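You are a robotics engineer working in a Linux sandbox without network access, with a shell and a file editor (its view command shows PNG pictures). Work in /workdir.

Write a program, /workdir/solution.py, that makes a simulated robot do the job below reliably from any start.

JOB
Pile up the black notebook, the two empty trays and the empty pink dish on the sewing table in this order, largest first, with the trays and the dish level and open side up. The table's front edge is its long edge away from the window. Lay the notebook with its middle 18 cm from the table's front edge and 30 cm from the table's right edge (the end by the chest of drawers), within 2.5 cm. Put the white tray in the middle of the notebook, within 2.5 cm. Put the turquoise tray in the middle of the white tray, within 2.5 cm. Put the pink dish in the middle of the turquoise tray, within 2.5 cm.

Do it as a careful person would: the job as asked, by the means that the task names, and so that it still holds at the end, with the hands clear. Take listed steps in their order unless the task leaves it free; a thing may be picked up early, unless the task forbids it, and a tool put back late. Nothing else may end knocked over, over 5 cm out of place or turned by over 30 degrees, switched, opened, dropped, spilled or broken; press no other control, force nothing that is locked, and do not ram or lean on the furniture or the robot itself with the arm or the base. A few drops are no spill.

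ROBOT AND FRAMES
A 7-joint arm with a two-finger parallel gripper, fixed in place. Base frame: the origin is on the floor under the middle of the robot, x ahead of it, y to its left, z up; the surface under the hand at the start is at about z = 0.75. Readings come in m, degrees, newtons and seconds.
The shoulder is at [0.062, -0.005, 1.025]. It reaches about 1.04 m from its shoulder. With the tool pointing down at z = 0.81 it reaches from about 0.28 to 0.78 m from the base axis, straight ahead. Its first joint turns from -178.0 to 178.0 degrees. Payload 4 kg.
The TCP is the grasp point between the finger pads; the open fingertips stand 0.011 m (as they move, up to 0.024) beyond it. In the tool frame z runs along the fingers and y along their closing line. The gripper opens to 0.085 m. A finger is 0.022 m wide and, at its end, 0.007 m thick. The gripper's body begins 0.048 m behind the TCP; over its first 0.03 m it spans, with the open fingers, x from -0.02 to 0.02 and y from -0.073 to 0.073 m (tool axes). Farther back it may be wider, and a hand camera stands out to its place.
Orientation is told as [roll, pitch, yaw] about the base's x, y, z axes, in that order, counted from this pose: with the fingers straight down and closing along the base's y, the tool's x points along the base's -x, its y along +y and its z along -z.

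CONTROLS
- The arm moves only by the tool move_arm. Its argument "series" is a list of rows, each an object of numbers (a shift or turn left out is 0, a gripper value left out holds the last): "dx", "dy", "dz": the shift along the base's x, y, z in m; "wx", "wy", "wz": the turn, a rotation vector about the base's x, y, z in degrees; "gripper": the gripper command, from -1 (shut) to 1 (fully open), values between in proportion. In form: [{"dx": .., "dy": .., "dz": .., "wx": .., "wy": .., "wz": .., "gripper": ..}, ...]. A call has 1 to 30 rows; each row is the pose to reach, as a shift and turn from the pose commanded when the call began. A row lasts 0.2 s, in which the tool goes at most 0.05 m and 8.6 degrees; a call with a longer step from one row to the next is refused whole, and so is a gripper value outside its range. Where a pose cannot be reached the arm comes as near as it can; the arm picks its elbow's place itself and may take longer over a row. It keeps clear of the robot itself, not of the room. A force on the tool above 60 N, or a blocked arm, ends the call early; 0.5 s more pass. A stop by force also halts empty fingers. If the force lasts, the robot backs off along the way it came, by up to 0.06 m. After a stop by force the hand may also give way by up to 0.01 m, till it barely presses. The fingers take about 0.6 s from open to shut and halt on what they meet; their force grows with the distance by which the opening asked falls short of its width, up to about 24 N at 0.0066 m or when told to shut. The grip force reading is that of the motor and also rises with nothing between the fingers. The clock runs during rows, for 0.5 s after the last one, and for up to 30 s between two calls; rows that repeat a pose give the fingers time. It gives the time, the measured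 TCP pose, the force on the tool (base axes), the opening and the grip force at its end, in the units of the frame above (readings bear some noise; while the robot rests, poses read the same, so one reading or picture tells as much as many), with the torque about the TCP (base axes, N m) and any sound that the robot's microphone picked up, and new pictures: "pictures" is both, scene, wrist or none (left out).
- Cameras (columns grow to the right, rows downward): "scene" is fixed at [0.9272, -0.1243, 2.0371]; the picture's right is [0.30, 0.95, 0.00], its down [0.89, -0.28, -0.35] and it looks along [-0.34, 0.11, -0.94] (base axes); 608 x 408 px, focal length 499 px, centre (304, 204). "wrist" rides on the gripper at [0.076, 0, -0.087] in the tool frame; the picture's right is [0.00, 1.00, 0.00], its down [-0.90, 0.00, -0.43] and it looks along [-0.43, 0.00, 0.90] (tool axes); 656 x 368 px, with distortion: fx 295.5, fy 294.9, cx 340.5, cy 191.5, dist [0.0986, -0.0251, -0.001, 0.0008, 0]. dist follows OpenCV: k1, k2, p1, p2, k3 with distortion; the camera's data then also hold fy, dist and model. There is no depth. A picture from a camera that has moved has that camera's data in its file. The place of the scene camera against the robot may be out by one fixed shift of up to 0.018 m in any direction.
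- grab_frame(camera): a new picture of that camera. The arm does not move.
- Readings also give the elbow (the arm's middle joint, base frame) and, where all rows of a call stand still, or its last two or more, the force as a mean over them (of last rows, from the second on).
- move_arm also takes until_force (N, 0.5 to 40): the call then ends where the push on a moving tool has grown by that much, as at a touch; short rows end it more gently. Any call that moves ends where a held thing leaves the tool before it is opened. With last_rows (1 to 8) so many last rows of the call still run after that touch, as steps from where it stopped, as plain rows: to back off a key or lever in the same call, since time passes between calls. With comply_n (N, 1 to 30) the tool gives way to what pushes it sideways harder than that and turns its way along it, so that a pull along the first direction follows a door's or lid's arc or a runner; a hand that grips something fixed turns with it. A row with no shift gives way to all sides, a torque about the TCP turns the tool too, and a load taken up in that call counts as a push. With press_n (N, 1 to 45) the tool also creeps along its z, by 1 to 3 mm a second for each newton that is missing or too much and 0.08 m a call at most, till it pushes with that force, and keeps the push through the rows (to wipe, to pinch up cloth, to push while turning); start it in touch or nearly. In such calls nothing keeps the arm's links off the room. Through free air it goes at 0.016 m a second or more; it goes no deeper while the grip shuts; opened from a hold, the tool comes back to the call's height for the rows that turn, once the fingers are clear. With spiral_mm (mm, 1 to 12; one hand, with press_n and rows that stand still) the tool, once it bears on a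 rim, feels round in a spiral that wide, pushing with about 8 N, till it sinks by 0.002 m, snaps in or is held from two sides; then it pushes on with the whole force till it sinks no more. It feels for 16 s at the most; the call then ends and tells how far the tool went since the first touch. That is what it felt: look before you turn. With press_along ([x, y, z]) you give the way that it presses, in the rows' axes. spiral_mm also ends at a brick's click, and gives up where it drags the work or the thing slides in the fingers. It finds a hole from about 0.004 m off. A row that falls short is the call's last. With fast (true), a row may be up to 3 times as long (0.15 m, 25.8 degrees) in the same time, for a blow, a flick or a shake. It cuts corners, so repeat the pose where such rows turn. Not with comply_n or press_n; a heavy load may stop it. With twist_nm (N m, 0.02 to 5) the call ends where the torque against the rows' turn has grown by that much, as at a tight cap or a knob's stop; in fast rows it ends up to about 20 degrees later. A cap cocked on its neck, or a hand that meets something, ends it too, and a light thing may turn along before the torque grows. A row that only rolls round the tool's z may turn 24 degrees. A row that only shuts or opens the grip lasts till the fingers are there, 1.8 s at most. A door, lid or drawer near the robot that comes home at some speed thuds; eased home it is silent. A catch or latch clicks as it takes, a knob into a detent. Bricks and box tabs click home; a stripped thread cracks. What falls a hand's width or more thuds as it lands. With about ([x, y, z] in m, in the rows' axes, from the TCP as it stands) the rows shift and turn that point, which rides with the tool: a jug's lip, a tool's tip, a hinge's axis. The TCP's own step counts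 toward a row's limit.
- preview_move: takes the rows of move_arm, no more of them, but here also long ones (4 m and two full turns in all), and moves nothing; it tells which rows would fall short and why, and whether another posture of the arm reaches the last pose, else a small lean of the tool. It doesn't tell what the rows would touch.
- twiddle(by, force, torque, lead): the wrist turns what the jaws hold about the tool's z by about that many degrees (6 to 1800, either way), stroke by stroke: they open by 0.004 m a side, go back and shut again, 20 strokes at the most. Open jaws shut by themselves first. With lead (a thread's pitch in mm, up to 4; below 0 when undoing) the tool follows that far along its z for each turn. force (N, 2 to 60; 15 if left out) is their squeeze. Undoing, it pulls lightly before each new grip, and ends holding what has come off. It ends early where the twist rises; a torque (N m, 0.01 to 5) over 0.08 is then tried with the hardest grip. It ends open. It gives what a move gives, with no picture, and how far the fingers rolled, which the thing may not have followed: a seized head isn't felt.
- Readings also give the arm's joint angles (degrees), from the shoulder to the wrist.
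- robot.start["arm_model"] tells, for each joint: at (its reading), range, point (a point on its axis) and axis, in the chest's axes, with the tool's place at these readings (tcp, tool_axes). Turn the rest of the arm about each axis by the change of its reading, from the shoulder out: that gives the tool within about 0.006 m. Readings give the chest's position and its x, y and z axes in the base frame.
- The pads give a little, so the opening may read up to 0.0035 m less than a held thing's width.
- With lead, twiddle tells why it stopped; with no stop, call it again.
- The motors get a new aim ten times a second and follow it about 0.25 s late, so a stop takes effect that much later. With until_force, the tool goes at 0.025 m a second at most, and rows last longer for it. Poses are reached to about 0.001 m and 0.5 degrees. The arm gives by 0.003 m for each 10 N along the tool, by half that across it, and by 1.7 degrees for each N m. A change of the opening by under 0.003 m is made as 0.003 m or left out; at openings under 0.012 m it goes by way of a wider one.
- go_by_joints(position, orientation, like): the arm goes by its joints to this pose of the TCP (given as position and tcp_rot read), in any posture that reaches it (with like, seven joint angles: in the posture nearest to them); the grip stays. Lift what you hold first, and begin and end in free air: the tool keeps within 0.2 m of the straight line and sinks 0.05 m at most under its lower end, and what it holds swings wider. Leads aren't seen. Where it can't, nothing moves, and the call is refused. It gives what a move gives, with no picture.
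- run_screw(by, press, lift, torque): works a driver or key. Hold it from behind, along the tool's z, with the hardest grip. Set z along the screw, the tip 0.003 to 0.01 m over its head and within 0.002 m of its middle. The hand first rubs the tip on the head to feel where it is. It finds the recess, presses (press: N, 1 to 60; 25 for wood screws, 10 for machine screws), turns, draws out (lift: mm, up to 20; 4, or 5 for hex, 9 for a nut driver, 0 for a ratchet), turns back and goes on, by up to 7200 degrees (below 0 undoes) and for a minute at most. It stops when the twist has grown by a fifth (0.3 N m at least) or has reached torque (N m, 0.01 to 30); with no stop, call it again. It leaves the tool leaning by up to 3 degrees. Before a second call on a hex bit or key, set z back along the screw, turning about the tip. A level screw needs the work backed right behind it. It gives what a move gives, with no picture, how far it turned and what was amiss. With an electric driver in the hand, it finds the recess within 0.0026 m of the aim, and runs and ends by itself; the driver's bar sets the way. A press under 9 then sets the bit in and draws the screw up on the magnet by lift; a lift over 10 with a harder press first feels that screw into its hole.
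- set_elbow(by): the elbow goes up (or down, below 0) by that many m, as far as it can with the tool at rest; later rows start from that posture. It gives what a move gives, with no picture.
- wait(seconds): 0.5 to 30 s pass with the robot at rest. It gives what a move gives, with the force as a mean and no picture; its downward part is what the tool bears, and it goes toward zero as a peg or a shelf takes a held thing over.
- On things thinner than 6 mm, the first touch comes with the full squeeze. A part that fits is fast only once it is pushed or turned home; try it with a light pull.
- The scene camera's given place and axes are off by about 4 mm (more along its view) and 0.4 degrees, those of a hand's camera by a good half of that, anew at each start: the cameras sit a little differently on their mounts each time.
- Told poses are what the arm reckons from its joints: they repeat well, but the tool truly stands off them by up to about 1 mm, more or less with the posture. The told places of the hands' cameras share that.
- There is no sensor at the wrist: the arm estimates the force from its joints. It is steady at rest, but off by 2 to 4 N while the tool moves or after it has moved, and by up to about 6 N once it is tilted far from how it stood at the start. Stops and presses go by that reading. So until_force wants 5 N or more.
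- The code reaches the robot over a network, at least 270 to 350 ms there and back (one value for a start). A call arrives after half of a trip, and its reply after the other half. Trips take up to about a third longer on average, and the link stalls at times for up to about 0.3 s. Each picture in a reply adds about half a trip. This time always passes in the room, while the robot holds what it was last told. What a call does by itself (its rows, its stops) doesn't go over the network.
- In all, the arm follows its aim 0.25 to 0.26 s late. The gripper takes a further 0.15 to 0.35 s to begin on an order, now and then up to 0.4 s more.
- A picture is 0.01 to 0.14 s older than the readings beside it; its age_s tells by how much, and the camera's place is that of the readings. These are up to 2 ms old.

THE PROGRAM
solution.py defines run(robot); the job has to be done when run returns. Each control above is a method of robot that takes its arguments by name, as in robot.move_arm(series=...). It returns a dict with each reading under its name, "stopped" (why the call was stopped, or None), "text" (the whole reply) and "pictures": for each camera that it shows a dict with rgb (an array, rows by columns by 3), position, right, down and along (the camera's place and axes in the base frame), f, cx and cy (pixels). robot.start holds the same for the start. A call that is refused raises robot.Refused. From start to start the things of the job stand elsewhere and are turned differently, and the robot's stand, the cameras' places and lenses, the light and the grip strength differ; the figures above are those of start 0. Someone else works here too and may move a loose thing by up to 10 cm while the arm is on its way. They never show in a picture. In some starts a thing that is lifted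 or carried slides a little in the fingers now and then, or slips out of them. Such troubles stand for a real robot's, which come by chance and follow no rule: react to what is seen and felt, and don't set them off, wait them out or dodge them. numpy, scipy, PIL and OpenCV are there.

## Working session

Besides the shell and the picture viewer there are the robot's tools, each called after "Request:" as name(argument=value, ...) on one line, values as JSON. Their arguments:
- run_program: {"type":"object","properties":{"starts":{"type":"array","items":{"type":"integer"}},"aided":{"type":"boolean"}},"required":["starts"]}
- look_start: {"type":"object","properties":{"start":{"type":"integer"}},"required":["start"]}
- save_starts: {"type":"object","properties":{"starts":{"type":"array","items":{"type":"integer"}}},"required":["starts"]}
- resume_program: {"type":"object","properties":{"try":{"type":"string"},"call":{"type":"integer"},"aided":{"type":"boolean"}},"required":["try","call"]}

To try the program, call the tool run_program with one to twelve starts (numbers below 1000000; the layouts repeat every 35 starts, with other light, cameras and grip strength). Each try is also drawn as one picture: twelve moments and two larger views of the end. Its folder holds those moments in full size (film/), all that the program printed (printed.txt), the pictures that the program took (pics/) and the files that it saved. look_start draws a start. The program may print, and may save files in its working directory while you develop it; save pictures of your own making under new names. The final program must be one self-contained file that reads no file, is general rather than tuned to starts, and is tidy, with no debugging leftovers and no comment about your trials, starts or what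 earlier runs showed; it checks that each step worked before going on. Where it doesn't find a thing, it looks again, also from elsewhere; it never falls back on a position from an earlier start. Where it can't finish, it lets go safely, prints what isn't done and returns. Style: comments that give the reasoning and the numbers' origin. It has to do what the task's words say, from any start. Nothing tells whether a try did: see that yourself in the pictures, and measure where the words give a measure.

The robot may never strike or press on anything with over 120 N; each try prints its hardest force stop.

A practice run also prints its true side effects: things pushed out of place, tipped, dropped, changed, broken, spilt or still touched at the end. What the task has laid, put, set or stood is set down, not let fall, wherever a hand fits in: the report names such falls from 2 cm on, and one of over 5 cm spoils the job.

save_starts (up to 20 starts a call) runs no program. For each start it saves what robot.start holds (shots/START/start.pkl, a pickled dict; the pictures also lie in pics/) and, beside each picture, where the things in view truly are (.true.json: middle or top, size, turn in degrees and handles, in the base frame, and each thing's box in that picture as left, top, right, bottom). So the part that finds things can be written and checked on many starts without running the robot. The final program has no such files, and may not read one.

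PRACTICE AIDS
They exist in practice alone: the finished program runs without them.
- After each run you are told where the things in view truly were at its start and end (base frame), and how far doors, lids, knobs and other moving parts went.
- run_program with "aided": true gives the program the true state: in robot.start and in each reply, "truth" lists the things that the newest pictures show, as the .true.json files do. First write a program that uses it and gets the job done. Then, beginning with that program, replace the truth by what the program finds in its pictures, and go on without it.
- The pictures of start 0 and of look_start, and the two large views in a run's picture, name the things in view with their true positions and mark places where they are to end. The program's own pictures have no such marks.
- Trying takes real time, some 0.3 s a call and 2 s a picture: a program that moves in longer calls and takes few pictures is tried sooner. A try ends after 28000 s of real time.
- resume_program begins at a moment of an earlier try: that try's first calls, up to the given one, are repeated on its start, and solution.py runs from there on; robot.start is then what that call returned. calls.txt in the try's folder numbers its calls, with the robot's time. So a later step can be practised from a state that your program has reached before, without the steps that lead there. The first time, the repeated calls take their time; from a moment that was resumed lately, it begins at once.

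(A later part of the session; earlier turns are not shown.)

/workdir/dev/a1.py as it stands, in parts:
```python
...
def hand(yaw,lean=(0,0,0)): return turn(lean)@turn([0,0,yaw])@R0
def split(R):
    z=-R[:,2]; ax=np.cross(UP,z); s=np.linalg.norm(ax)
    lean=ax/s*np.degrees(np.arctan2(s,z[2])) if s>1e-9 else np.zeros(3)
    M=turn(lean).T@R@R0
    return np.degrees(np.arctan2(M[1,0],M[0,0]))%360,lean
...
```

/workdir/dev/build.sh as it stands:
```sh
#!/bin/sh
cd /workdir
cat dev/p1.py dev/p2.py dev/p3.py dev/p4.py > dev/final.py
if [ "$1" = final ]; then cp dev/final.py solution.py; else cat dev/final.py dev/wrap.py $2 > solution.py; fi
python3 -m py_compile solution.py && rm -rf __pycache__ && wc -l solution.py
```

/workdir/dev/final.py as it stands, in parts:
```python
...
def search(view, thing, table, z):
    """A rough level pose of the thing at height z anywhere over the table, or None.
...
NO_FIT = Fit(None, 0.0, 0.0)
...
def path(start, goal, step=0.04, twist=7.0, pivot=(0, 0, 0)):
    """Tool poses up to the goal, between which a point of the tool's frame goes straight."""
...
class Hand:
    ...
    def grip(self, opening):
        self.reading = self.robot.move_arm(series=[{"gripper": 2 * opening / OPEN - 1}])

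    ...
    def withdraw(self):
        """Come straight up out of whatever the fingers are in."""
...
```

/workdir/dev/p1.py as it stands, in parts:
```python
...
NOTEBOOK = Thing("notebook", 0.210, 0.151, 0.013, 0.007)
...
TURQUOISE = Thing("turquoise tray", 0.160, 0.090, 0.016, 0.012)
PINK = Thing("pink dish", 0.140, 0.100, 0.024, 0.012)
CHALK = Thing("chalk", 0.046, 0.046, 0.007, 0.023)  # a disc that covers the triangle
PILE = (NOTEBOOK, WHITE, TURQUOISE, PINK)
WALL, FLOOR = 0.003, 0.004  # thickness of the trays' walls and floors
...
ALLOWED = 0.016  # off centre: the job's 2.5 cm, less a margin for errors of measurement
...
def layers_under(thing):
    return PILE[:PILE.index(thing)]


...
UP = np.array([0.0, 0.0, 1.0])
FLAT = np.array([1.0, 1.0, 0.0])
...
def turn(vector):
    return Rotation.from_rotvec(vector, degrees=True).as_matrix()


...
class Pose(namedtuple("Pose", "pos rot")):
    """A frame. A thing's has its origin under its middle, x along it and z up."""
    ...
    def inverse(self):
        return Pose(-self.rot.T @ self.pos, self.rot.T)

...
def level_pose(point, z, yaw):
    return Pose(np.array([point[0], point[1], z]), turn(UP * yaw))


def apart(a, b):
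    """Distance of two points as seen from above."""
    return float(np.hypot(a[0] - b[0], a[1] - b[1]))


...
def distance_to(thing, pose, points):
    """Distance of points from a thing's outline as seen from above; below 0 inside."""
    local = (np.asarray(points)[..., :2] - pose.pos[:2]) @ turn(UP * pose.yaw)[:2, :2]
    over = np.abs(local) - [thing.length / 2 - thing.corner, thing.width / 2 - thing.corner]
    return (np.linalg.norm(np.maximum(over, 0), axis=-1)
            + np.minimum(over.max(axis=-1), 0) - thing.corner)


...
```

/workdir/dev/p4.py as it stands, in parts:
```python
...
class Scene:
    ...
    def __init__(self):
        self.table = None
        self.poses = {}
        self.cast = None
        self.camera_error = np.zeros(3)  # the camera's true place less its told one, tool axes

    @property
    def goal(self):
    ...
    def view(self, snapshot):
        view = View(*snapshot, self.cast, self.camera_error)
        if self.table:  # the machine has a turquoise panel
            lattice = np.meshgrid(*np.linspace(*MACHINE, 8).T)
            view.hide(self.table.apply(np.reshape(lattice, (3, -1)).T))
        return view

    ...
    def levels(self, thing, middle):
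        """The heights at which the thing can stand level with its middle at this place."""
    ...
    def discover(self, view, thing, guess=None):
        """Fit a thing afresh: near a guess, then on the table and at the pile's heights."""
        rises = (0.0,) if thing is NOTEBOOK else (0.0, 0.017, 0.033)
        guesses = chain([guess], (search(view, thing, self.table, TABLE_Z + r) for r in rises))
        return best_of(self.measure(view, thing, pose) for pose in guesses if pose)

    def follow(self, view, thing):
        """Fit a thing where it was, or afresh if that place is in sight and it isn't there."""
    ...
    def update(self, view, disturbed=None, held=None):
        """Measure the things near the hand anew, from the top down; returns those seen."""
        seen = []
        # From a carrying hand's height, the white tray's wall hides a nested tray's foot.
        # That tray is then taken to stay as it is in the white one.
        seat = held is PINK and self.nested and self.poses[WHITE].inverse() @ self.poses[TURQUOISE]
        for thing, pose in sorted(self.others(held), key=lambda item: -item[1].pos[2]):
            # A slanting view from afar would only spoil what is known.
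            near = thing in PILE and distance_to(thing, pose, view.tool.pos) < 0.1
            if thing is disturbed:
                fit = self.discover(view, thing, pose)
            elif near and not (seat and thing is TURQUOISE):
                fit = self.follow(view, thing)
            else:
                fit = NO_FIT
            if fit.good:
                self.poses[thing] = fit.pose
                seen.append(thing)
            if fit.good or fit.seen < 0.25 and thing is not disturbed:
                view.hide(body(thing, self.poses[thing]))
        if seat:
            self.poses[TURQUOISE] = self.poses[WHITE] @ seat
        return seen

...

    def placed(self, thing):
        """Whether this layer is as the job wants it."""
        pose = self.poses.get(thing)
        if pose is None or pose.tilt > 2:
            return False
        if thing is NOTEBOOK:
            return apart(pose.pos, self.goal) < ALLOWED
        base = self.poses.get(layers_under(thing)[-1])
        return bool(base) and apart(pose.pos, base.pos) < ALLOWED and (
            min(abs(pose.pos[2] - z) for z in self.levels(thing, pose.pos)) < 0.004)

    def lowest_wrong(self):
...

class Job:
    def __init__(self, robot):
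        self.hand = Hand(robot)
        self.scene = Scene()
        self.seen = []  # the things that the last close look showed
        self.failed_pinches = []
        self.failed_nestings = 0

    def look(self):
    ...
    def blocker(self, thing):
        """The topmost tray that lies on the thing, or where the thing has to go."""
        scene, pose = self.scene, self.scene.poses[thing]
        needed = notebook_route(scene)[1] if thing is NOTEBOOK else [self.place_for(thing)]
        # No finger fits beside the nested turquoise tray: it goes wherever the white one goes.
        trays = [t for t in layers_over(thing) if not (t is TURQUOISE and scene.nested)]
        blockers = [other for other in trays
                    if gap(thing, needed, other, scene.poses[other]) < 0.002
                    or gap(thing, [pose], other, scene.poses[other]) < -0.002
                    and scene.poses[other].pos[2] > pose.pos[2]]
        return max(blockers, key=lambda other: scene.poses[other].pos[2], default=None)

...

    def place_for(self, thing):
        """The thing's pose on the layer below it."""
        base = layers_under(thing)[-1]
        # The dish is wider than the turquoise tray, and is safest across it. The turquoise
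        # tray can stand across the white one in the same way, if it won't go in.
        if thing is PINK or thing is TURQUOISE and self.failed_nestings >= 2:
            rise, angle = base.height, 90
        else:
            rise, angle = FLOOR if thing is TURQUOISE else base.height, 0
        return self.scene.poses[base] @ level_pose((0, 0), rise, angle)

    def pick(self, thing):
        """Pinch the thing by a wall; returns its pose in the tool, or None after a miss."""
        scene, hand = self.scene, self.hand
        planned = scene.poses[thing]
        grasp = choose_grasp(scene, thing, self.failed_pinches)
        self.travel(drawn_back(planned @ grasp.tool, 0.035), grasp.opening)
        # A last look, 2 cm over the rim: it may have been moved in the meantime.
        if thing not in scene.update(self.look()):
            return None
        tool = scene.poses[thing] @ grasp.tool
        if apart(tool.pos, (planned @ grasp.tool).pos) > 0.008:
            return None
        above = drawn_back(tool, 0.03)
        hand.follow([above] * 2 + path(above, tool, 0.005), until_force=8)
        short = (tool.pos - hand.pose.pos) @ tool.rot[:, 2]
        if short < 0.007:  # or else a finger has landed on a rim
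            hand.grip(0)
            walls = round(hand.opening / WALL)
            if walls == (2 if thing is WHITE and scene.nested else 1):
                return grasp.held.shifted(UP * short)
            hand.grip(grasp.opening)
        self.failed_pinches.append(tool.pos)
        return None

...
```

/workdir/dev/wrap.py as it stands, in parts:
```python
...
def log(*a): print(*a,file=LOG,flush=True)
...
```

View /workdir/runs/010_start1/film.png

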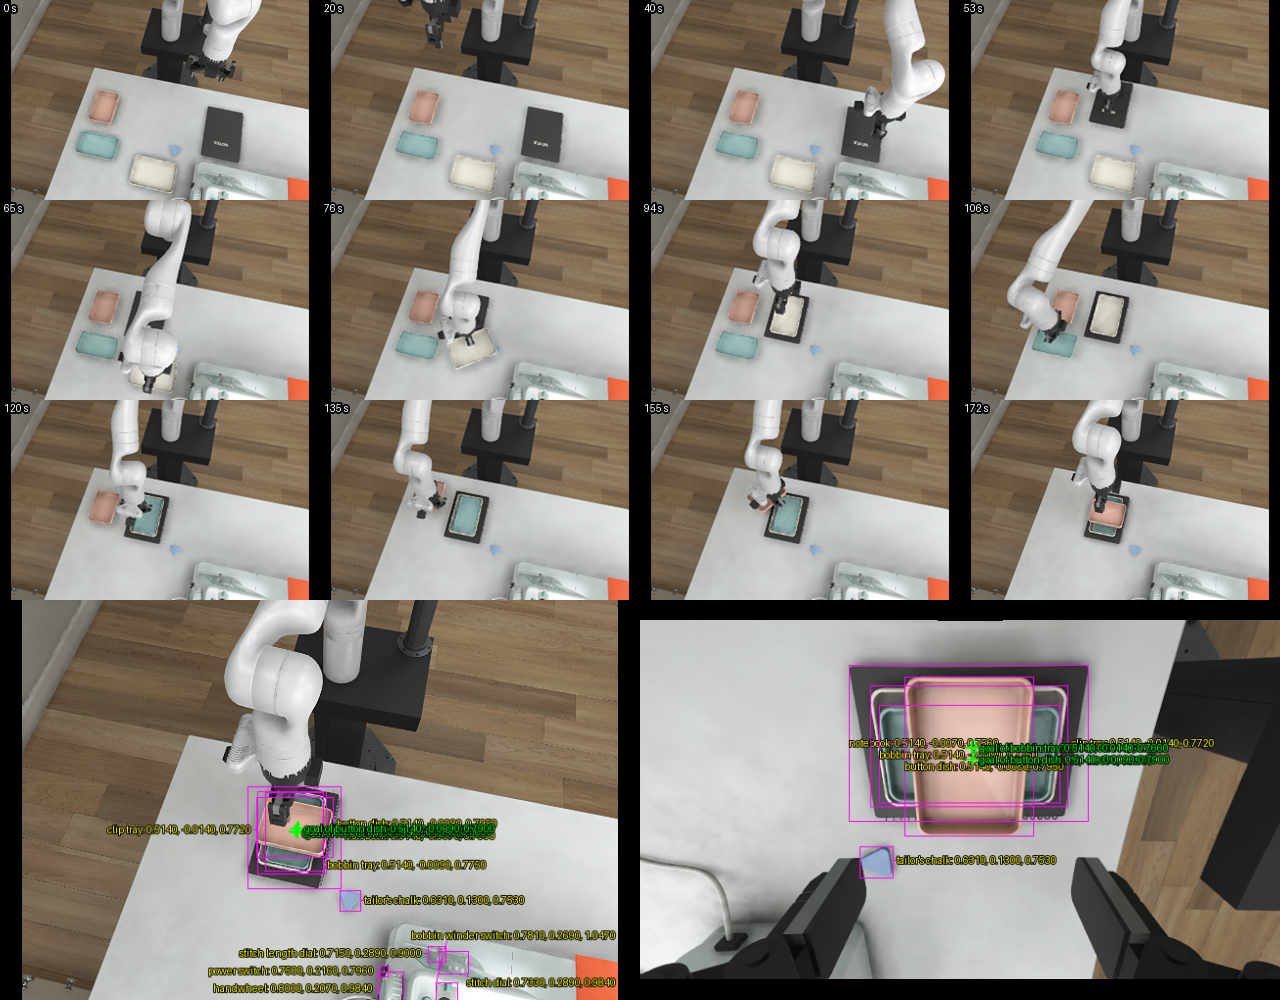

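Request:
run_program(starts=[6,0,8,13,21,29], aided=true)

```text
start 6: the program ran to its end; ended at 184 s after 118 calls; force stops 0; side effects: none; picture: runs/011_start6/film.png
truly, at the start (base frame, m): notebook middle [0.486, 0.34, 0.756], turned -90.0 degrees; front of the sewing table top [0.455, 0.5, 0.75], turned -90.0 degrees; clip tray middle [0.861, -0.172, 0.759], turned -90.0 degrees; bobbin tray middle [0.689, -0.08, 0.758], turned -90.0 degrees; clip tray top [0.861, -0.172, 0.753], turned -90.0 degrees; button dish middle [0.395, -0.272, 0.762], turned -90.0 degrees; tailor's chalk middle [0.631, 0.08, 0.753], turned -90.0 degrees; handwheel middle [0.8, 0.157, 0.984], turned to 0.0 degrees (shut 0.0, open 360.0); stitch dial middle [0.733, 0.239, 0.984], turned to 0.0 degrees (shut 0.0, open 120.0); stitch length dial middle [0.715, 0.239, 0.9], turned to 60.0 degrees (shut 0.0, open 120.0); bobbin winder switch middle [0.781, 0.219, 1.047], slid to 0.0 (shut 0.0, open 0.007); bobbin winder spindle middle [0.792, 0.218, 1.05], turned to 0.0 degrees (shut 0.0, open 360.0)
truly, at the end (base frame, m): notebook middle [0.511, -0.058, 0.756], turned -88.0 degrees; front of the sewing table top [0.455, 0.5, 0.75], turned -90.0 degrees; clip tray middle [0.511, -0.052, 0.772], turned 2.0 degrees; bobbin tray middle [0.512, -0.058, 0.775], turned 3.0 degrees; clip tray top [0.511, -0.052, 0.766], turned 2.0 degrees; button dish middle [0.512, -0.057, 0.795], turned -178.0 degrees; tailor's chalk middle [0.631, 0.08, 0.753], turned -90.0 degrees; handwheel middle [0.8, 0.157, 0.984], turned to 0.0 degrees (shut 0.0, open 360.0); stitch length dial middle [0.715, 0.239, 0.9], turned to 60.0 degrees (shut 0.0, open 120.0);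 stitch dial middle [0.733, 0.239, 0.984], turned to 0.0 degrees (shut 0.0, open 120.0); bobbin winder switch middle [0.781, 0.219, 1.047], slid to 0.0 (shut 0.0, open 0.007); bobbin winder spindle middle [0.792, 0.218, 1.05], turned to 0.0 degrees (shut 0.0, open 360.0)
truly, parts that move: handwheel turns from 0 (shut) to 360 (open) degrees: 0 at the start, 0 to 0 on the way, 0 at the end; stitch dial turns from 0 (shut) to 120 (open) degrees: 0 at the start, 0 to 0 on the way, 0 at the end; stitch length dial turns from 0 (shut) to 120 (open) degrees: 60 at the start, 60 to 60 on the way, 60 at the end; bobbin winder switch slides from 0 (shut) to 7 (open) mm: 0 at the start, 0 to 0 on the way, 0 at the end; bobbin winder spindle turns from 0 (shut) to 360 (open) degrees: 0 at the start, 0 to 0 on the way, 0 at the end; speed slider slides from 0 (shut) to 42 (open) mm: 0 at the start, 0 to 0 on the way, 0 at the end; power switch turns from 0 (shut) to 24 (open) degrees: 24 at the start, 24 to 24 on the way, 24 at the end; accessory drawer slides from 0 (shut) to 56 (open) mm: 0 at the start, 0 to 0 on the way, 0 at the end
The pile is done.

start 0: the program ran to its end; ended at 169 s after 100 calls; force stops 0; side effects: none; picture: runs/011_start0/film.png
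truly, at the start (base frame, m): notebook middle [0.406, 0.187, 0.756], turned -90.0 degrees; front of the sewing table top [0.405, 0.55, 0.75], turned -90.0 degrees; clip tray middle [0.806, -0.074, 0.759], turned -90.0 degrees; bobbin tray middle [0.561, -0.219, 0.758], turned -90.0 degrees; clip tray top [0.806, -0.074, 0.753], turned -90.0 degrees; button dish middle [0.427, -0.216, 0.762], turned -90.0 degrees; stitch length dial middle [0.665, 0.289, 0.9], turned to 60.0 degrees (shut 0.0, open 120.0); stitch dial middle [0.683, 0.289, 0.984], turned to 0.0 degrees (shut 0.0, open 120.0); bobbin winder switch middle [0.731, 0.269, 1.047], slid to 0.0 (shut 0.0, open 0.007); bobbin winder spindle middle [0.742, 0.268, 1.05], turned to 0.0 degrees (shut 0.0, open 360.0); sewing machine middle [0.707, 0.437, 0.92], turned -90.0 degrees; handwheel middle [0.75, 0.207, 0.984], turned to 0.0 degrees (shut 0.0, open 360.0); power switch middle [0.7, 0.216, 0.796], turned to 24.0 degrees (shut 0.0, open 24.0); tailor's chalk middle [0.581, 0.13, 0.753], turned -90.0 degrees; spool of thread middle [0.768, 0.338, 1.066], turned -90.0 degrees; accessory drawer middle [0.636, 0.533, 0.778], slid to 0.0 (shut 0.0, open 0.056)
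truly, at the end (base frame, m): notebook middle [0.464, -0.011, 0.756], turned -90.0 degrees; front of the sewing table top [0.405, 0.55, 0.75], turned -90.0 degrees; clip tray middle [0.466, -0.01, 0.772], turned 1.0 degrees; bobbin tray middle [0.467, -0.016, 0.775], turned 0.0 degrees; clip tray top [0.466, -0.01, 0.766], turned 1.0 degrees; button dish middle [0.467, -0.015, 0.795], turned -179.0 degrees; tailor's chalk middle [0.581, 0.13, 0.753], turned -90.0 degrees; handwheel middle [0.75, 0.207, 0.984], turned to 0.0 degrees (shut 0.0, open 360.0); power switch middle [0.7, 0.216, 0.796], turned to 24.0 degrees (shut 0.0, open 24.0); stitch length dial middle [0.665, 0.289, 0.9], turned to 60.0 degrees (shut 0.0, open 120.0); stitch dial middle [0.683, 0.289, 0.984], turned to 0.0 degrees (shut 0.0, open 120.0); bobbin winder switch middle [0.731, 0.269, 1.047], slid to 0.0 (shut 0.0, open 0.007); bobbin winder spindle middle [0.742, 0.268, 1.05], turned to 0.0 degrees (shut 0.0, open 360.0)
truly, parts that move: stitch length dial turns from 0 (shut) to 120 (open) degrees: 60 at the start, 60 to 60 on the way, 60 at the end; stitch dial turns from 0 (shut) to 120 (open) degrees: 0 at the start, 0 to 0 on the way, 0 at the end; bobbin winder switch slides from 0 (shut) to 7 (open) mm: 0 at the start, 0 to 0 on the way, 0 at the end; bobbin winder spindle turns from 0 (shut) to 360 (open) degrees: 0 at the start, 0 to 0 on the way, 0 at the end; handwheel turns from 0 (shut) to 360 (open) degrees: 0 at the start, 0 to 0 on the way, 0 at the end; power switch turns from 0 (shut) to 24 (open) degrees: 24 at the start, 24 to 24 on the way, 24 at the end; accessory drawer slides from 0 (shut) to 56 (open) mm: 0 at the start, 0 to 0 on the way, 0 at the end
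The pile is done.

start 8: the program ran to its end; ended at 156 s after 96 calls; force stops 0; side effects: none; picture: runs/011_start8/film.png
truly, at the start (base frame, m): notebook middle [0.441, 0.483, 0.756], turned -90.0 degrees; front of the sewing table top [0.405, 0.55, 0.75], turned -90.0 degrees; clip tray middle [0.782, -0.187, 0.759], turned -90.0 degrees; bobbin tray middle [0.663, -0.248, 0.758], turned -90.0 degrees; clip tray top [0.782, -0.187, 0.753], turned -90.0 degrees; button dish middle [0.529, -0.246, 0.762], turned -90.0 degrees; tailor's chalk middle [0.581, 0.13, 0.753], turned -90.0 degrees; handwheel middle [0.75, 0.207, 0.984], turned to 0.0 degrees (shut 0.0, open 360.0); power switch middle [0.7, 0.216, 0.796], turned to 24.0 degrees (shut 0.0, open 24.0); stitch dial middle [0.683, 0.289, 0.984], turned to 0.0 degrees (shut 0.0, open 120.0); bobbin winder switch middle [0.731, 0.269, 1.047], slid to 0.0 (shut 0.0, open 0.007); stitch length dial middle [0.665, 0.289, 0.9], turned to 60.0 degrees (shut 0.0, open 120.0)
truly, at the end (base frame, m): notebook middle [0.464, -0.009, 0.756], turned -90.0 degrees; front of the sewing table top [0.405, 0.55, 0.75], turned -90.0 degrees; clip tray middle [0.464, -0.003, 0.772], turned 180.0 degrees; bobbin tray middle [0.465, -0.008, 0.775], turned 0.0 degrees; clip tray top [0.464, -0.003, 0.766], turned 180.0 degrees; button dish middle [0.465, -0.007, 0.795], turned 180.0 degrees; tailor's chalk middle [0.581, 0.13, 0.753], turned -90.0 degrees; handwheel middle [0.75, 0.207, 0.984], turned to 0.0 degrees (shut 0.0, open 360.0); stitch length dial middle [0.665, 0.289, 0.9], turned to 60.0 degrees (shut 0.0, open 120.0); power switch middle [0.7, 0.216, 0.796], turned to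 24.0 degrees (shut 0.0, open 24.0); stitch dial middle [0.683, 0.289, 0.984], turned to 0.0 degrees (shut 0.0, open 120.0); bobbin winder switch middle [0.731, 0.269, 1.047], slid to 0.0 (shut 0.0, open 0.007); bobbin winder spindle middle [0.742, 0.268, 1.05], turned to 0.0 degrees (shut 0.0, open 360.0)
truly, parts that move: handwheel turns from 0 (shut) to 360 (open) degrees: 0 at the start, 0 to 0 on the way, 0 at the end; power switch turns from 0 (shut) to 24 (open) degrees: 24 at the start, 24 to 24 on the way, 24 at the end; stitch dial turns from 0 (shut) to 120 (open) degrees: 0 at the start, 0 to 0 on the way, 0 at the end; bobbin winder switch slides from 0 (shut) to 7 (open) mm: 0 at the start, 0 to 0 on the way, 0 at the end; stitch length dial turns from 0 (shut) to 120 (open) degrees: 60 at the start, 60 to 60 on the way, 60 at the end; bobbin winder spindle turns from 0 (shut) to 360 (open) degrees: 0 at the start, 0 to 0 on the way, 0 at the end; speed slider slides from 0 (shut) to 42 (open) mm: 0 at the start, 0 to 0 on the way, 0 at the end; accessory drawer slides from 0 (shut) to 56 (open) mm: 0 at the start, 0 to 0 on the way, 0 at the end
The pile is done.

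start 13: the program ran to its end; ended at 173 s after 102 calls; force stops 0; side effects: none; picture: runs/011_start13/film.png
truly, at the start (base frame, m): notebook middle [0.535, 0.365, 0.756], turned -90.0 degrees; front of the sewing table top [0.455, 0.55, 0.75], turned -90.0 degrees; clip tray middle [0.88, -0.102, 0.759], turned -90.0 degrees; bobbin tray middle [0.676, -0.103, 0.758], turned -90.0 degrees; clip tray top [0.88, -0.102, 0.753], turned -90.0 degrees; button dish middle [0.467, -0.2, 0.762], turned -90.0 degrees; tailor's chalk middle [0.631, 0.13, 0.753], turned -90.0 degrees; stitch dial middle [0.733, 0.289, 0.984], turned to 0.0 degrees (shut 0.0, open 120.0); stitch length dial middle [0.715, 0.289, 0.9], turned to 60.0 degrees (shut 0.0, open 120.0); bobbin winder switch middle [0.781, 0.269, 1.047], slid to 0.0 (shut 0.0, open 0.007); handwheel middle [0.8, 0.207, 0.984], turned to 0.0 degrees (shut 0.0, open 360.0); bobbin winder spindle middle [0.792, 0.268, 1.05], turned to 0.0 degrees (shut 0.0, open 360.0); power switch middle [0.75, 0.216, 0.796], turned to 24.0 degrees (shut 0.0, open 24.0)
truly, at the end (base frame, m): notebook middle [0.513, -0.011, 0.756], turned -90.0 degrees; front of the sewing table top [0.455, 0.55, 0.75], turned -90.0 degrees; clip tray middle [0.514, -0.006, 0.772], turned 179.0 degrees; bobbin tray middle [0.514, -0.012, 0.775], turned -1.0 degrees; clip tray top [0.514, -0.006, 0.766], turned 179.0 degrees; button dish middle [0.513, -0.007, 0.795], turned -179.0 degrees; tailor's chalk middle [0.631, 0.13, 0.753], turned -90.0 degrees; handwheel middle [0.8, 0.207, 0.984], turned to 0.0 degrees (shut 0.0, open 360.0); stitch length dial middle [0.715, 0.289, 0.9], turned to 60.0 degrees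 (shut 0.0, open 120.0); power switch middle [0.75, 0.216, 0.796], turned to 24.0 degrees (shut 0.0, open 24.0); stitch dial middle [0.733, 0.289, 0.984], turned to 0.0 degrees (shut 0.0, open 120.0); bobbin winder switch middle [0.781, 0.269, 1.047], slid to 0.0 (shut 0.0, open 0.007); bobbin winder spindle middle [0.792, 0.268, 1.05], turned to 0.0 degrees (shut 0.0, open 360.0)
truly, parts that move: stitch dial turns from 0 (shut) to 120 (open) degrees: 0 at the start, 0 to 0 on the way, 0 at the end; stitch length dial turns from 0 (shut) to 120 (open) degrees: 60 at the start, 60 to 60 on the way, 60 at the end; bobbin winder switch slides from 0 (shut) to 7 (open) mm: 0 at the start, 0 to 0 on the way, 0 at the end; handwheel turns from 0 (shut) to 360 (open) degrees: 0 at the start, 0 to 0 on the way, 0 at the end; bobbin winder spindle turns from 0 (shut) to 360 (open) degrees: 0 at the start, 0 to 0 on the way, 0 at the end; power switch turns from 0 (shut) to 24 (open) degrees: 24 at the start, 24 to 24 on the way, 24 at the end; accessory drawer slides from 0 (shut) to 56 (open) mm: 0 at the start, 0 to 0 on the way, 0 at the end
The pile is done.

start 21: the program ran to its end; ended at 160 s after 103 calls; force stops 0; side effects: none; picture: runs/011_start21/film.png
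truly, at the start (base frame, m): notebook middle [0.427, 0.316, 0.756], turned -90.0 degrees; front of the sewing table top [0.405, 0.5, 0.75], turned -90.0 degrees; clip tray middle [0.83, -0.176, 0.759], turned -90.0 degrees; bobbin tray middle [0.628, -0.223, 0.758], turned -90.0 degrees; clip tray top [0.83, -0.176, 0.753], turned -90.0 degrees; button dish middle [0.493, -0.281, 0.762], turned -90.0 degrees
truly, at the end (base frame, m): notebook middle [0.456, -0.064, 0.756], turned -90.0 degrees; front of the sewing table top [0.405, 0.5, 0.75], turned -90.0 degrees; clip tray middle [0.456, -0.06, 0.772], turned -1.0 degrees; bobbin tray middle [0.456, -0.066, 0.775], turned -1.0 degrees; clip tray top [0.456, -0.06, 0.766], turned -1.0 degrees; button dish middle [0.456, -0.065, 0.795], turned 179.0 degrees; tailor's chalk middle [0.581, 0.08, 0.753], turned -90.0 degrees; handwheel middle [0.75, 0.157, 0.984], turned to 0.0 degrees (shut 0.0, open 360.0); stitch length dial middle [0.665, 0.239, 0.9], turned to 60.0 degrees (shut 0.0, open 120.0); stitch dial middle [0.683, 0.239, 0.984], turned to 0.0 degrees (shut 0.0, open 120.0)
truly, parts that move: handwheel turns from 0 (shut) to 360 (open) degrees: 0 at the start, 0 to 0 on the way, 0 at the end; stitch dial turns from 0 (shut) to 120 (open) degrees: 0 at the start, 0 to 0 on the way, 0 at the end; stitch length dial turns from 0 (shut) to 120 (open) degrees: 60 at the start, 60 to 60 on the way, 60 at the end; speed slider slides from 0 (shut) to 42 (open) mm: 0 at the start, 0 to 0 on the way, 0 at the end; power switch turns from 0 (shut) to 24 (open) degrees: 24 at the start, 24 to 24 on the way, 24 at the end; accessory drawer slides from 0 (shut) to 56 (open) mm: 0 at the start, 0 to 0 on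 the way, 0 at the end; bobbin cover turns from 0 (shut) to 150 (open) degrees: -0 at the start, -0 to -0 on the way, -0 at the end
The pile is done.

start 29: the program ran to its end; ended at 163 s after 104 calls; force stops 0; side effects: none; picture: runs/011_start29/film.png
truly, at the start (base frame, m): notebook middle [0.423, 0.392, 0.756], turned -90.0 degrees; front of the sewing table top [0.405, 0.6, 0.75], turned -90.0 degrees; clip tray middle [0.812, -0.012, 0.759], turned -90.0 degrees; bobbin tray middle [0.694, -0.041, 0.758], turned -90.0 degrees; clip tray top [0.812, -0.012, 0.753], turned -90.0 degrees; button dish middle [0.448, -0.132, 0.762], turned -90.0 degrees
truly, at the end (base frame, m): notebook middle [0.463, 0.042, 0.756], turned -90.0 degrees; front of the sewing table top [0.405, 0.6, 0.75], turned -90.0 degrees; clip tray middle [0.464, 0.036, 0.772], turned 180.0 degrees; bobbin tray middle [0.463, 0.04, 0.775], turned 0.0 degrees; clip tray top [0.464, 0.036, 0.766], turned 180.0 degrees; button dish middle [0.463, 0.041, 0.795], turned 180.0 degrees; tailor's chalk middle [0.581, 0.18, 0.753], turned -90.0 degrees; handwheel middle [0.75, 0.257, 0.984], turned to 0.0 degrees (shut 0.0, open 360.0); stitch length dial middle [0.665, 0.339, 0.9], turned to 60.0 degrees (shut 0.0, open 120.0); stitch dial middle [0.683, 0.339, 0.984], turned to 0.0 degrees (shut 0.0, open 120.0); bobbin winder switch middle [0.731, 0.319, 1.047], slid to 0.0 (shut 0.0, open 0.007); bobbin winder spindle middle [0.742, 0.318, 1.05], turned to 0.0 degrees (shut 0.0, open 360.0)
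truly, parts that move: stitch dial turns from 0 (shut) to 120 (open) degrees: 0 at the start, 0 to 0 on the way, 0 at the end; bobbin winder switch slides from 0 (shut) to 7 (open) mm: 0 at the start, 0 to 0 on the way, 0 at the end; bobbin winder spindle turns from 0 (shut) to 360 (open) degrees: 0 at the start, 0 to 0 on the way, 0 at the end; handwheel turns from 0 (shut) to 360 (open) degrees: 0 at the start, 0 to 0 on the way, 0 at the end; stitch length dial turns from 0 (shut) to 120 (open) degrees: 60 at the start, 60 to 60 on the way, 60 at the end; power switch turns from 0 (shut) to 24 (open) degrees: 24 at the start, 24 to 24 on the way, 24 at the end; accessory drawer slides from 0 (shut) to 56 (open) mm: 0 at the start, 0 to 0 on the way, 0 at the end
The pile is done.
```

```bash
cd /workdir && cat > dev/dg.py <<'E'
import sys,re,glob
for pat in sys.argv[1:]:
  for f in sorted(glob.glob(f'runs/{pat}*/log.txt')):
    L=open(f).read().splitlines(); seq=[]; out=[]; n=''
    for l in L:
        m=re.match(r' pic #(\d+)',l)
        if m: n=m.group(1)
        m=re.match(r'(LOCATE|PICK|SURVEY|SLIDE|DELIVER)\S* ?(\w\w)?',l)
        if m: seq.append(m.group(1)[0]+(m.group(2) or m.group(1)[1].lower()))
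        if 'LOST' in l: seq.append('LOST')
        if 'INJECT' in l: seq.append(l.strip())
        if 'Traceback' in l: out.append(L[-3]+L[-2])
        m=re.search(r'TRUE MOVE (.*) \[(.*)\] \[(.*)\]',l)
        if m:
            a,b=eval(m.group(2)),eval(m.group(3)); d=((a[0]-b[0])**2+(a[1]-b[1])**2)**.5
            if d>0.008 and not (m.group(1)=='notebook' and seq[-1]=='Sl'): seq.append('[%s %.0f]'%(m.group(1)[:4],d*1000))
        if l.startswith('   grasp'):
            m=re.search(r'\] ([\d.]+) room ([-\d.inf]+)',l)
            if float(m.group(2))<8 or m.group(1)!='0.02': out.append(n+l)
        m=re.search(r'ERR\[(.*?)\] y(\S+) t(\S+)( s(\S+) m(\S+))?',l)
        if m:
            e=[float(x) for x in m.group(1).split()]
            good=m.group(4) is None or float(m.group(6))>(0.6 if float(m.group(5))>0.35 else 0.8)
            if good and (max(map(abs,e))>(6 if ' no ' in l or '*no' in l else 3.5) or abs(float(m.group(2)))>2.5): out.append(n+l[3:])
            elif not good and ('*' in l or ' no ' not in l): out.append(n+l[3:])
        elif re.search(r' s(\S+) m(\S+)$',l):
            s_,m_=map(float,re.search(r' s(\S+) m(\S+)$',l).groups())
            if m_<0.75 and ('*' in l or ' no ' not in l): out.append(n+l[3:])
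    s=' '.join(seq).replace('Su Lno Sl Lno','N').replace('Lwh Pwh Dwh Lwh','W').replace('Ltu Ptu Dtu Ltu','T').replace('Lpi Ppi Dpi Lpi','P')
    print(f.split('/')[1],s,'|',[l for l in L if l.startswith('CAMERA')][0][7:22] if any(l.startswith('CAMERA') for l in L) else '')
    for o in out[:8]: print('    ',o[:135])
E
python3 dev/dg.py 011
```

```text
011_start0 N Lwh Pwh [clip 71] Lwh [clip 22] Pwh Dwh Lwh T P | [-3.0 0.7 8.7] 
     33  *wh [741.8 -82.3 750.0] y90.3 t0.0 ERR[5.8 0.7 0.0] y0.3 t0 s0.54 m1.00
     33  wh [741.8 -82.3 750.0] y90.3 t0.0 ERR[5.8 0.7 0.0] y0.3 t0 s0.54 m1.00
     82  *no [462.9 -21.7 750.0] y0.2 t0.0 ERR[-1.1 -10.7 0.5] y0.2 t0 s0.25 m1.00
     82  no [462.9 -21.7 750.0] y0.2 t0.0 ERR[-1.1 -10.7 0.5] y0.2 t0 s0.25 m1.00
     86  no [464.5 -21.7 750.0] y0.1 t0.0 ERR[0.5 -10.7 0.5] y0.1 t0 s0.32 m0.95
011_start13 N Lwh Pwh [clip 90] W T P | [-0.9 0.2 1.5] 
     68  *no [513.9 -14.0 750.0] y-0.4 t0.0 ERR[0.9 -3.0 0.5] y-0.4 t0 s0.26 m0.70
     84  tu [513.6 -7.7 767.0] y179.5 t0.0 ERR[-0.4 4.3 0.0] y0.5 t0 s0.38 m0.96
     88  *wh [516.6 -6.1 763.0] y-6.2 t0.0 ERR[2.6 -0.1 0.0] y-5.2 t0 s0.26 m0.58
     88  wh [516.6 -6.1 763.0] y-6.0 t0.0 ERR[2.6 -0.1 0.0] y-5.0 t0 s0.26 m0.58
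     88  no [513.7 -21.8 750.0] y-0.3 t0.0 ERR[0.7 -10.8 0.5] y-0.3 t0 s0.36 m1.00
011_start21 N Sl Lno W T P | [-2.5 -0.4 3.4]
     17  *notebook none s0.00 m0.00
     85  no [456.0 -73.6 750.0] y-0.6 t0.0 ERR[0.0 -9.6 0.5] y-0.6 t0 s0.23 m0.88
     89  no [455.9 -73.6 750.0] y-0.5 t0.0 ERR[-0.1 -9.6 0.5] y-0.5 t0 s0.26 m0.91
     91  no [455.9 -72.6 750.0] y-0.4 t0.0 ERR[-0.1 -8.6 0.5] y-0.4 t0 s0.31 m0.84
011_start29 N W Ltu Ptu [bobb 59] T P | [-1.5 0.2 2.9] 
     59  no [465.3 35.9 750.0] y0.1 t0.0 ERR[2.3 -6.1 0.5] y0.1 t0 s0.17 m1.00
     84  no [463.8 33.2 750.0] y2.0 t0.0 ERR[0.8 -8.8 0.5] y2.0 t0 s0.53 m0.95
011_start6 N Sl Lno Lno Sl Lno W T P | [1.7 1.5 1.8] t
     17  *notebook none s0.00 m0.00
011_start8 N W T P | [-1.6 -0.5 5.4]
     84  no [464.8 -15.6 750.0] y0.3 t0.0 ERR[0.8 -6.6 0.5] y0.3 t0 s0.29 m0.83
```

```bash
cd /workdir && sed -n 9,36p runs/011_start21/log.txt | cut -c1-130; echo; sed -n 9,42p runs/011_start6/log.txt | cut -c1-130; python3 dev/z.py 011_start13 88:no 88:no:m && cp dev/m1.png dev/m2.png && python3 dev/z.py 011_start21 17:no 17:no:m
```

```text
LOCATE notebook 
 pic #14 t32 [426.6 311.1 929.9] yaw 90 [0.1 -0.0 0.0] w85.2
     *no [426.8 314.9 750.0] y-0.2 t0.0 ERR[-0.2 -1.1 0.5] y-0.2 t0 s1.00 m1.00
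SLIDE_NOTEBOOK 
   #16 t37 8 {'until_force': 6} [426.9 314.0 773.5] [0.0 -0.1 90.0] F [-1.7 2.4 1.5] w85.2 stopped in row 8: the force on the tool
   TRUE MOVE notebook [0.427, 0.316, 0.756] [0.469, 0.276, 0.756]
 pic #17 t37 [426.9 314.0 773.5] yaw 90 [0.1 -0.0 0.0] w85.2
     *notebook none s0.00 m0.00
     no [426.8 314.9 750.0] y-0.2 t0.0 ERR[-42.2 38.9 0.5] y-0.2 t0 s0.35 m0.00
LOCATE notebook 
 pic #20 t41 [426.7 314.8 929.7] yaw 90 [0.0 0.2 -0.0] w85.2
     *no [469.3 273.0 750.0] y-0.4 t0.0 ERR[0.3 -3.0 0.5] y-0.4 t0 s0.66 m0.90
 pic #22 t44 [469.2 272.9 929.2] yaw 90 [-0.4 0.0 0.0] w85.2
     *no [469.5 275.2 750.0] y-0.5 t0.0 ERR[0.5 -0.8 0.5] y-0.5 t0 s1.00 m0.99
SLIDE_NOTEBOOK 
   #24 t49 8 {'until_force': 6} [469.9 275.7 773.6] [0.0 -0.1 89.9] F [1.0 1.6 1.5] w85.2 stopped in row 8: the force on the tool 
 pic #25 t49 [469.9 275.7 773.6] yaw 90 [0.1 -0.0 0.0] w85.2
     no [468.3 275.6 750.0] y-0.5 t0.0 ERR[-0.7 -0.4 0.5] y-0.5 t0 s0.40 m0.85
   #26 t51 2 {'press_n': 10} [470.2 275.7 773.5] [0.0 -0.1 89.9] F [-1.1 0.2 9.8] w85.5 
   #27 t52 3 {'press_n': 10} [406.3 276.6 772.8] [-0.9 -0.3 89.9] F [3.8 2.6 9.2] w86.4 
   TRUE MOVE notebook [0.469, 0.276, 0.756] [0.409, 0.277, 0.756]
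 pic #28 t52 [406.3 276.6 772.8] yaw 90 [0.3 -0.9 0.0] w86.4
     no [408.4 277.1 750.0] y-0.5 t0.0 ERR[-0.6 0.1 0.5] y-0.5 t0 s0.40 m0.85
   #29 t56 14 {'press_n': 10} [394.4 -62.3 772.8] [-0.2 -0.2 90.2] F [-0.2 5.7 9.5] w86.4 
   TRUE MOVE notebook [0.409, 0.277, 0.756] [0.396, -0.062, 0.756]
 pic #30 t56 [394.4 -62.3 772.8] yaw 90 [0.2 -0.2 0.0] w86.4
     no [395.1 -61.9 750.0] y-0.4 t0.0 ERR[-0.9 0.1 0.5] y-0.4 t0 s0.43 m0.83
   #31 t59 3 {'press_n': 10} [456.7 -65.1 773.4] [0.7 0.0 89.9] F [-0.9 0.9 3.4] w85.5 stopped in row 3: the held thing left the t

LOCATE notebook 
 pic #14 t34 [487.6 338.4 930.0] yaw 90 [-0.1 0.0 0.0] w85.2
     *no [485.7 338.7 750.0] y-0.0 t0.0 ERR[-0.3 -1.3 0.5] y-0.0 t0 s1.00 m0.99
SLIDE_NOTEBOOK 
   #16 t39 8 {'until_force': 6} [486.7 339.5 773.2] [0.0 0.0 90.0] F [-2.0 0.6 0.3] w85.2 stopped in row 8: the force on the tool 
   TRUE MOVE notebook [0.486, 0.34, 0.756] [0.51, 0.409, 0.756]
 pic #17 t39 [486.7 339.5 773.2] yaw 90 [0.0 -0.0 0.0] w85.2
     *notebook none s0.00 m0.00
     no [485.7 338.7 750.0] y-0.0 t0.0 ERR[-24.3 -70.3 0.5] y-2.0 t0 s0.47 m0.00
LOCATE notebook 
 pic #20 t44 [486.1 338.2 929.9] yaw 90 [0.0 -0.0 0.0] w85.2
     *no [509.5 405.1 750.0] y1.8 t0.0 ERR[-0.5 -3.9 0.5] y-0.2 t0 s0.90 m1.00
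 pic #22 t46 [509.1 405.3 929.5] yaw 90 [0.0 -0.0 0.0] w85.2
     *no [509.1 407.4 750.0] y1.9 t0.0 ERR[-0.9 -1.6 0.5] y-0.1 t0 s1.00 m0.98
SLIDE_NOTEBOOK 
   #24 t52 8 {'until_force': 6} [509.2 406.9 773.0] [0.0 0.1 90.0] F [-1.4 0.5 1.7] w85.2 stopped in row 8: the force on the tool 
 pic #25 t52 [509.2 406.9 773.0] yaw 90 [-0.1 0.0 0.0] w85.2
     *no [507.8 407.6 750.0] y2.0 t0.0 ERR[-2.2 -1.4 0.5] y-0.0 t0 s0.46 m0.78
     no [507.8 407.6 750.0] y2.0 t0.0 ERR[-2.2 -1.4 0.5] y-0.0 t0 s0.46 m0.78
   #26 t54 2 {'press_n': 10} [509.4 407.1 772.9] [0.0 0.0 90.0] F [-3.6 -1.2 8.6] w85.6 
   #27 t55 3 {'press_n': 10} [456.1 408.5 772.5] [-0.8 -0.2 90.0] F [4.1 0.6 8.6] w86.4 
   TRUE MOVE notebook [0.51, 0.409, 0.756] [0.46, 0.41, 0.756]
 pic #28 t55 [456.1 408.5 772.5] yaw 90 [0.2 -0.8 0.0] w86.4
     no [458.3 409.0 750.0] y2.0 t0.0 ERR[-1.7 -1.0 0.5] y-0.0 t0 s0.47 m0.81
   #29 t60 19 {'press_n': 10} [446.3 -58.9 772.8] [-0.3 0.0 90.2] F [-0.8 6.0 8.9] w86.4 
   TRUE MOVE notebook [0.46, 0.41, 0.756] [0.449, -0.057, 0.756]
 pic #30 t60 [446.3 -58.9 772.8] yaw 90 [0.0 -0.3 0.0] w86.4
     no [447.1 -58.9 750.0] y2.1 t0.0 ERR[-1.9 -1.9 0.5] y0.1 t0 s0.46 m0.80
   #31 t62 3 {'press_n': 10} [471.6 -61.4 773.3] [0.5 0.0 90.2] F [-1.4 1.5 2.5] w85.6 stopped in row 3: the held thing left the t
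   TRUE MOVE notebook [0.449, -0.057, 0.756] [0.488, -0.059, 0.756]
 pic #32 t62 [471.6 -61.4 773.3] yaw 90 [-0.0 0.5 0.0] w85.6
     no [486.9 -60.3 750.0] y2.0 t0.0 ERR[-1.1 -1.3 0.5] y-0.0 t0 s0.45 m0.88
LOCATE notebook 
 pic #35 t67 [487.0 -60.7 929.6] yaw 90 [-0.0 0.2 0.0] w85.2
```

View /workdir/dev/m2.png

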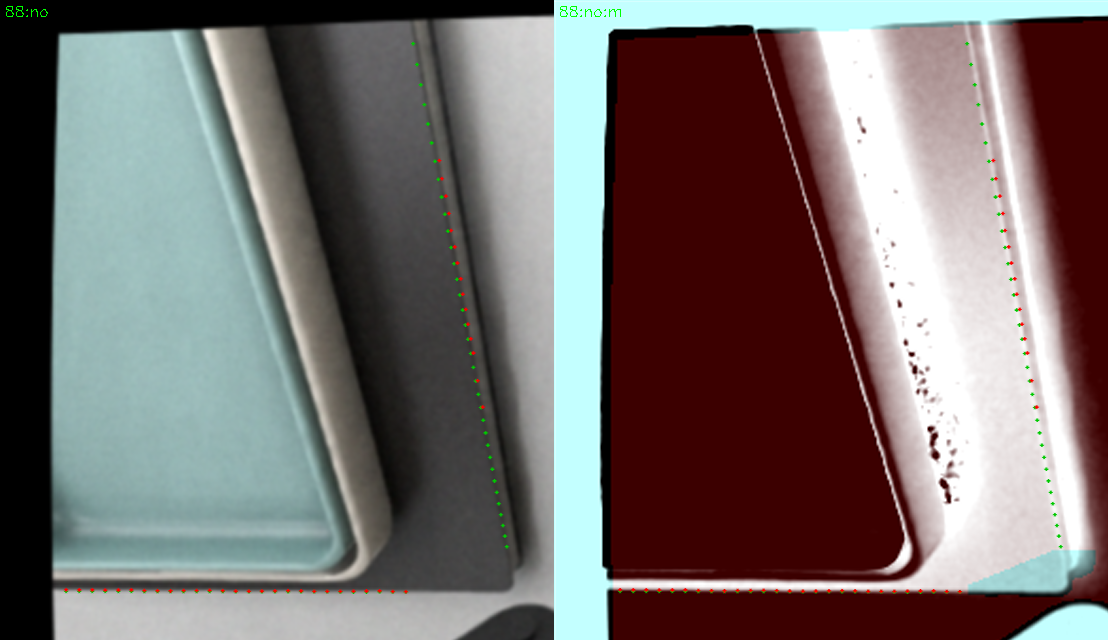

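```bash
cd /workdir && python3 - <<'E'
s=open('dev/p4.py').read()
def rep(a,b):
    global s
    assert s.count(a)==1,(s.count(a),a)
    s=s.replace(a,b)
rep('''            # A slanting view from afar would only spoil what is known.
            near = thing in PILE and distance_to(thing, pose, view.tool.pos) < 0.1
            if thing is disturbed:
                fit = self.discover(view, thing, pose)
            elif near and not (seat and thing is TURQUOISE):
                fit = self.follow(view, thing)
            else:
                fit = NO_FIT
            if fit.good:
                self.poses[thing] = fit.pose
                seen.append(thing)
''','''            distance = distance_to(thing, pose, view.tool.pos)
            if thing is disturbed:
                fit = self.discover(view, thing, pose)
            elif thing is CHALK or distance > 0.1 or seat and thing is TURQUOISE:
                fit = NO_FIT  # a slanting view from afar would only spoil what is known
            else:
                fit = self.follow(view, thing)
            if fit.good:
                seen.append(thing)
                # Seen from one side, the notebook's shadow can pass for an edge 11 mm off.
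                vague = thing is NOTEBOOK and (held or distance > 0)
                if not vague or apart(fit.pose.pos, pose.pos) > 0.015:
                    self.poses[thing] = fit.pose
''')
rep('''    def placed(self, thing):
        """Whether this layer is as the job wants it."""
        pose = self.poses.get(thing)
        if pose is None or pose.tilt > 2:
            return False
        if thing is NOTEBOOK:
            return apart(pose.pos, self.goal) < ALLOWED
        base = self.poses.get(layers_under(thing)[-1])
        return bool(base) and apart(pose.pos, base.pos) < ALLOWED and (
            min(abs(pose.pos[2] - z) for z in self.levels(thing, pose.pos)) < 0.004)
''','''    def place_for(self, thing):
        """A tray's pose on the layer below it."""
        base = layers_under(thing)[-1]
        # The dish is wider than the turquoise tray, and is safest across it. The turquoise
        # tray can stand across the white one in the same way, if it won't go in.
        if thing is PINK or thing is TURQUOISE and self.failed_nestings >= 3:
            rise, angle = base.height, 90
        else:
            rise, angle = FLOOR if thing is TURQUOISE else base.height, 0
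        return self.poses[base] @ level_pose((0, 0), rise, angle)

    def placed(self, thing):
        """Whether this layer is as the job wants it."""
        if any(layer not in self.poses for layer in (*layers_under(thing), thing)):
            return False
        pose = self.poses[thing]
        place = self.goal if thing is NOTEBOOK else self.place_for(thing).pos
        return (pose.tilt < 2 and apart(pose.pos, place) < ALLOWED
                and abs(pose.pos[2] - place[2]) < 0.004)
''')
a=s.index('    def place_for(self, thing):\n        """The thing\'s pose on'); b=s.index('    def pick(self')
s=s[:a]+s[b:]
j=s.index('class Job')
s=s[:j]+s[j:].replace('self.place_for','scene.place_for').replace('        self.failed_nestings = 0\n','').replace('self.failed_nestings','scene.failed_nestings')
rep('''told one, tool axes
''','''told one, tool axes
        self.failed_nestings = 0
''')
open('dev/p4.py','w').write(s)
E
cat > dev/inj1.py <<'E'

# ---- injected drops near the pile ----
RNG=np.random.default_rng()
DONE=set()
_carry=Job.carry
def _c(self,thing,held,spot,clearance,offset,tol):
    held=_carry(self,thing,held,spot,clearance,offset,tol)
    if held and spot is None and thing not in DONE:
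        DONE.add(thing)
        a=RNG.uniform(0,6.283); d=RNG.uniform(0.02,0.11); yw=RNG.uniform(-25,25)
        p=self.hand.pose@held; tgt=Pose(self.scene.place_for(thing).pos*FLAT+UP*p.pos[2]+d*np.array([np.cos(a),np.sin(a),0]),turn(UP*yw)@p.rot)
        self.hand.follow(path(self.hand.pose,tgt@held.inverse(),0.025,5.0))
        log('INJECT %s d%.0f a%.0f y%.0f'%(thing.name[:2],d*1000,np.degrees(a),yw))
        self.scene.poses[thing]=self.hand.pose@held
        self.hand.grip(0.012); self.hand.withdraw(); self.hand.grip(0)
        return None
    return held
Job.carry=_c
E
dev/build.sh dev dev/inj1.py
```

```text
1236 solution.py
```

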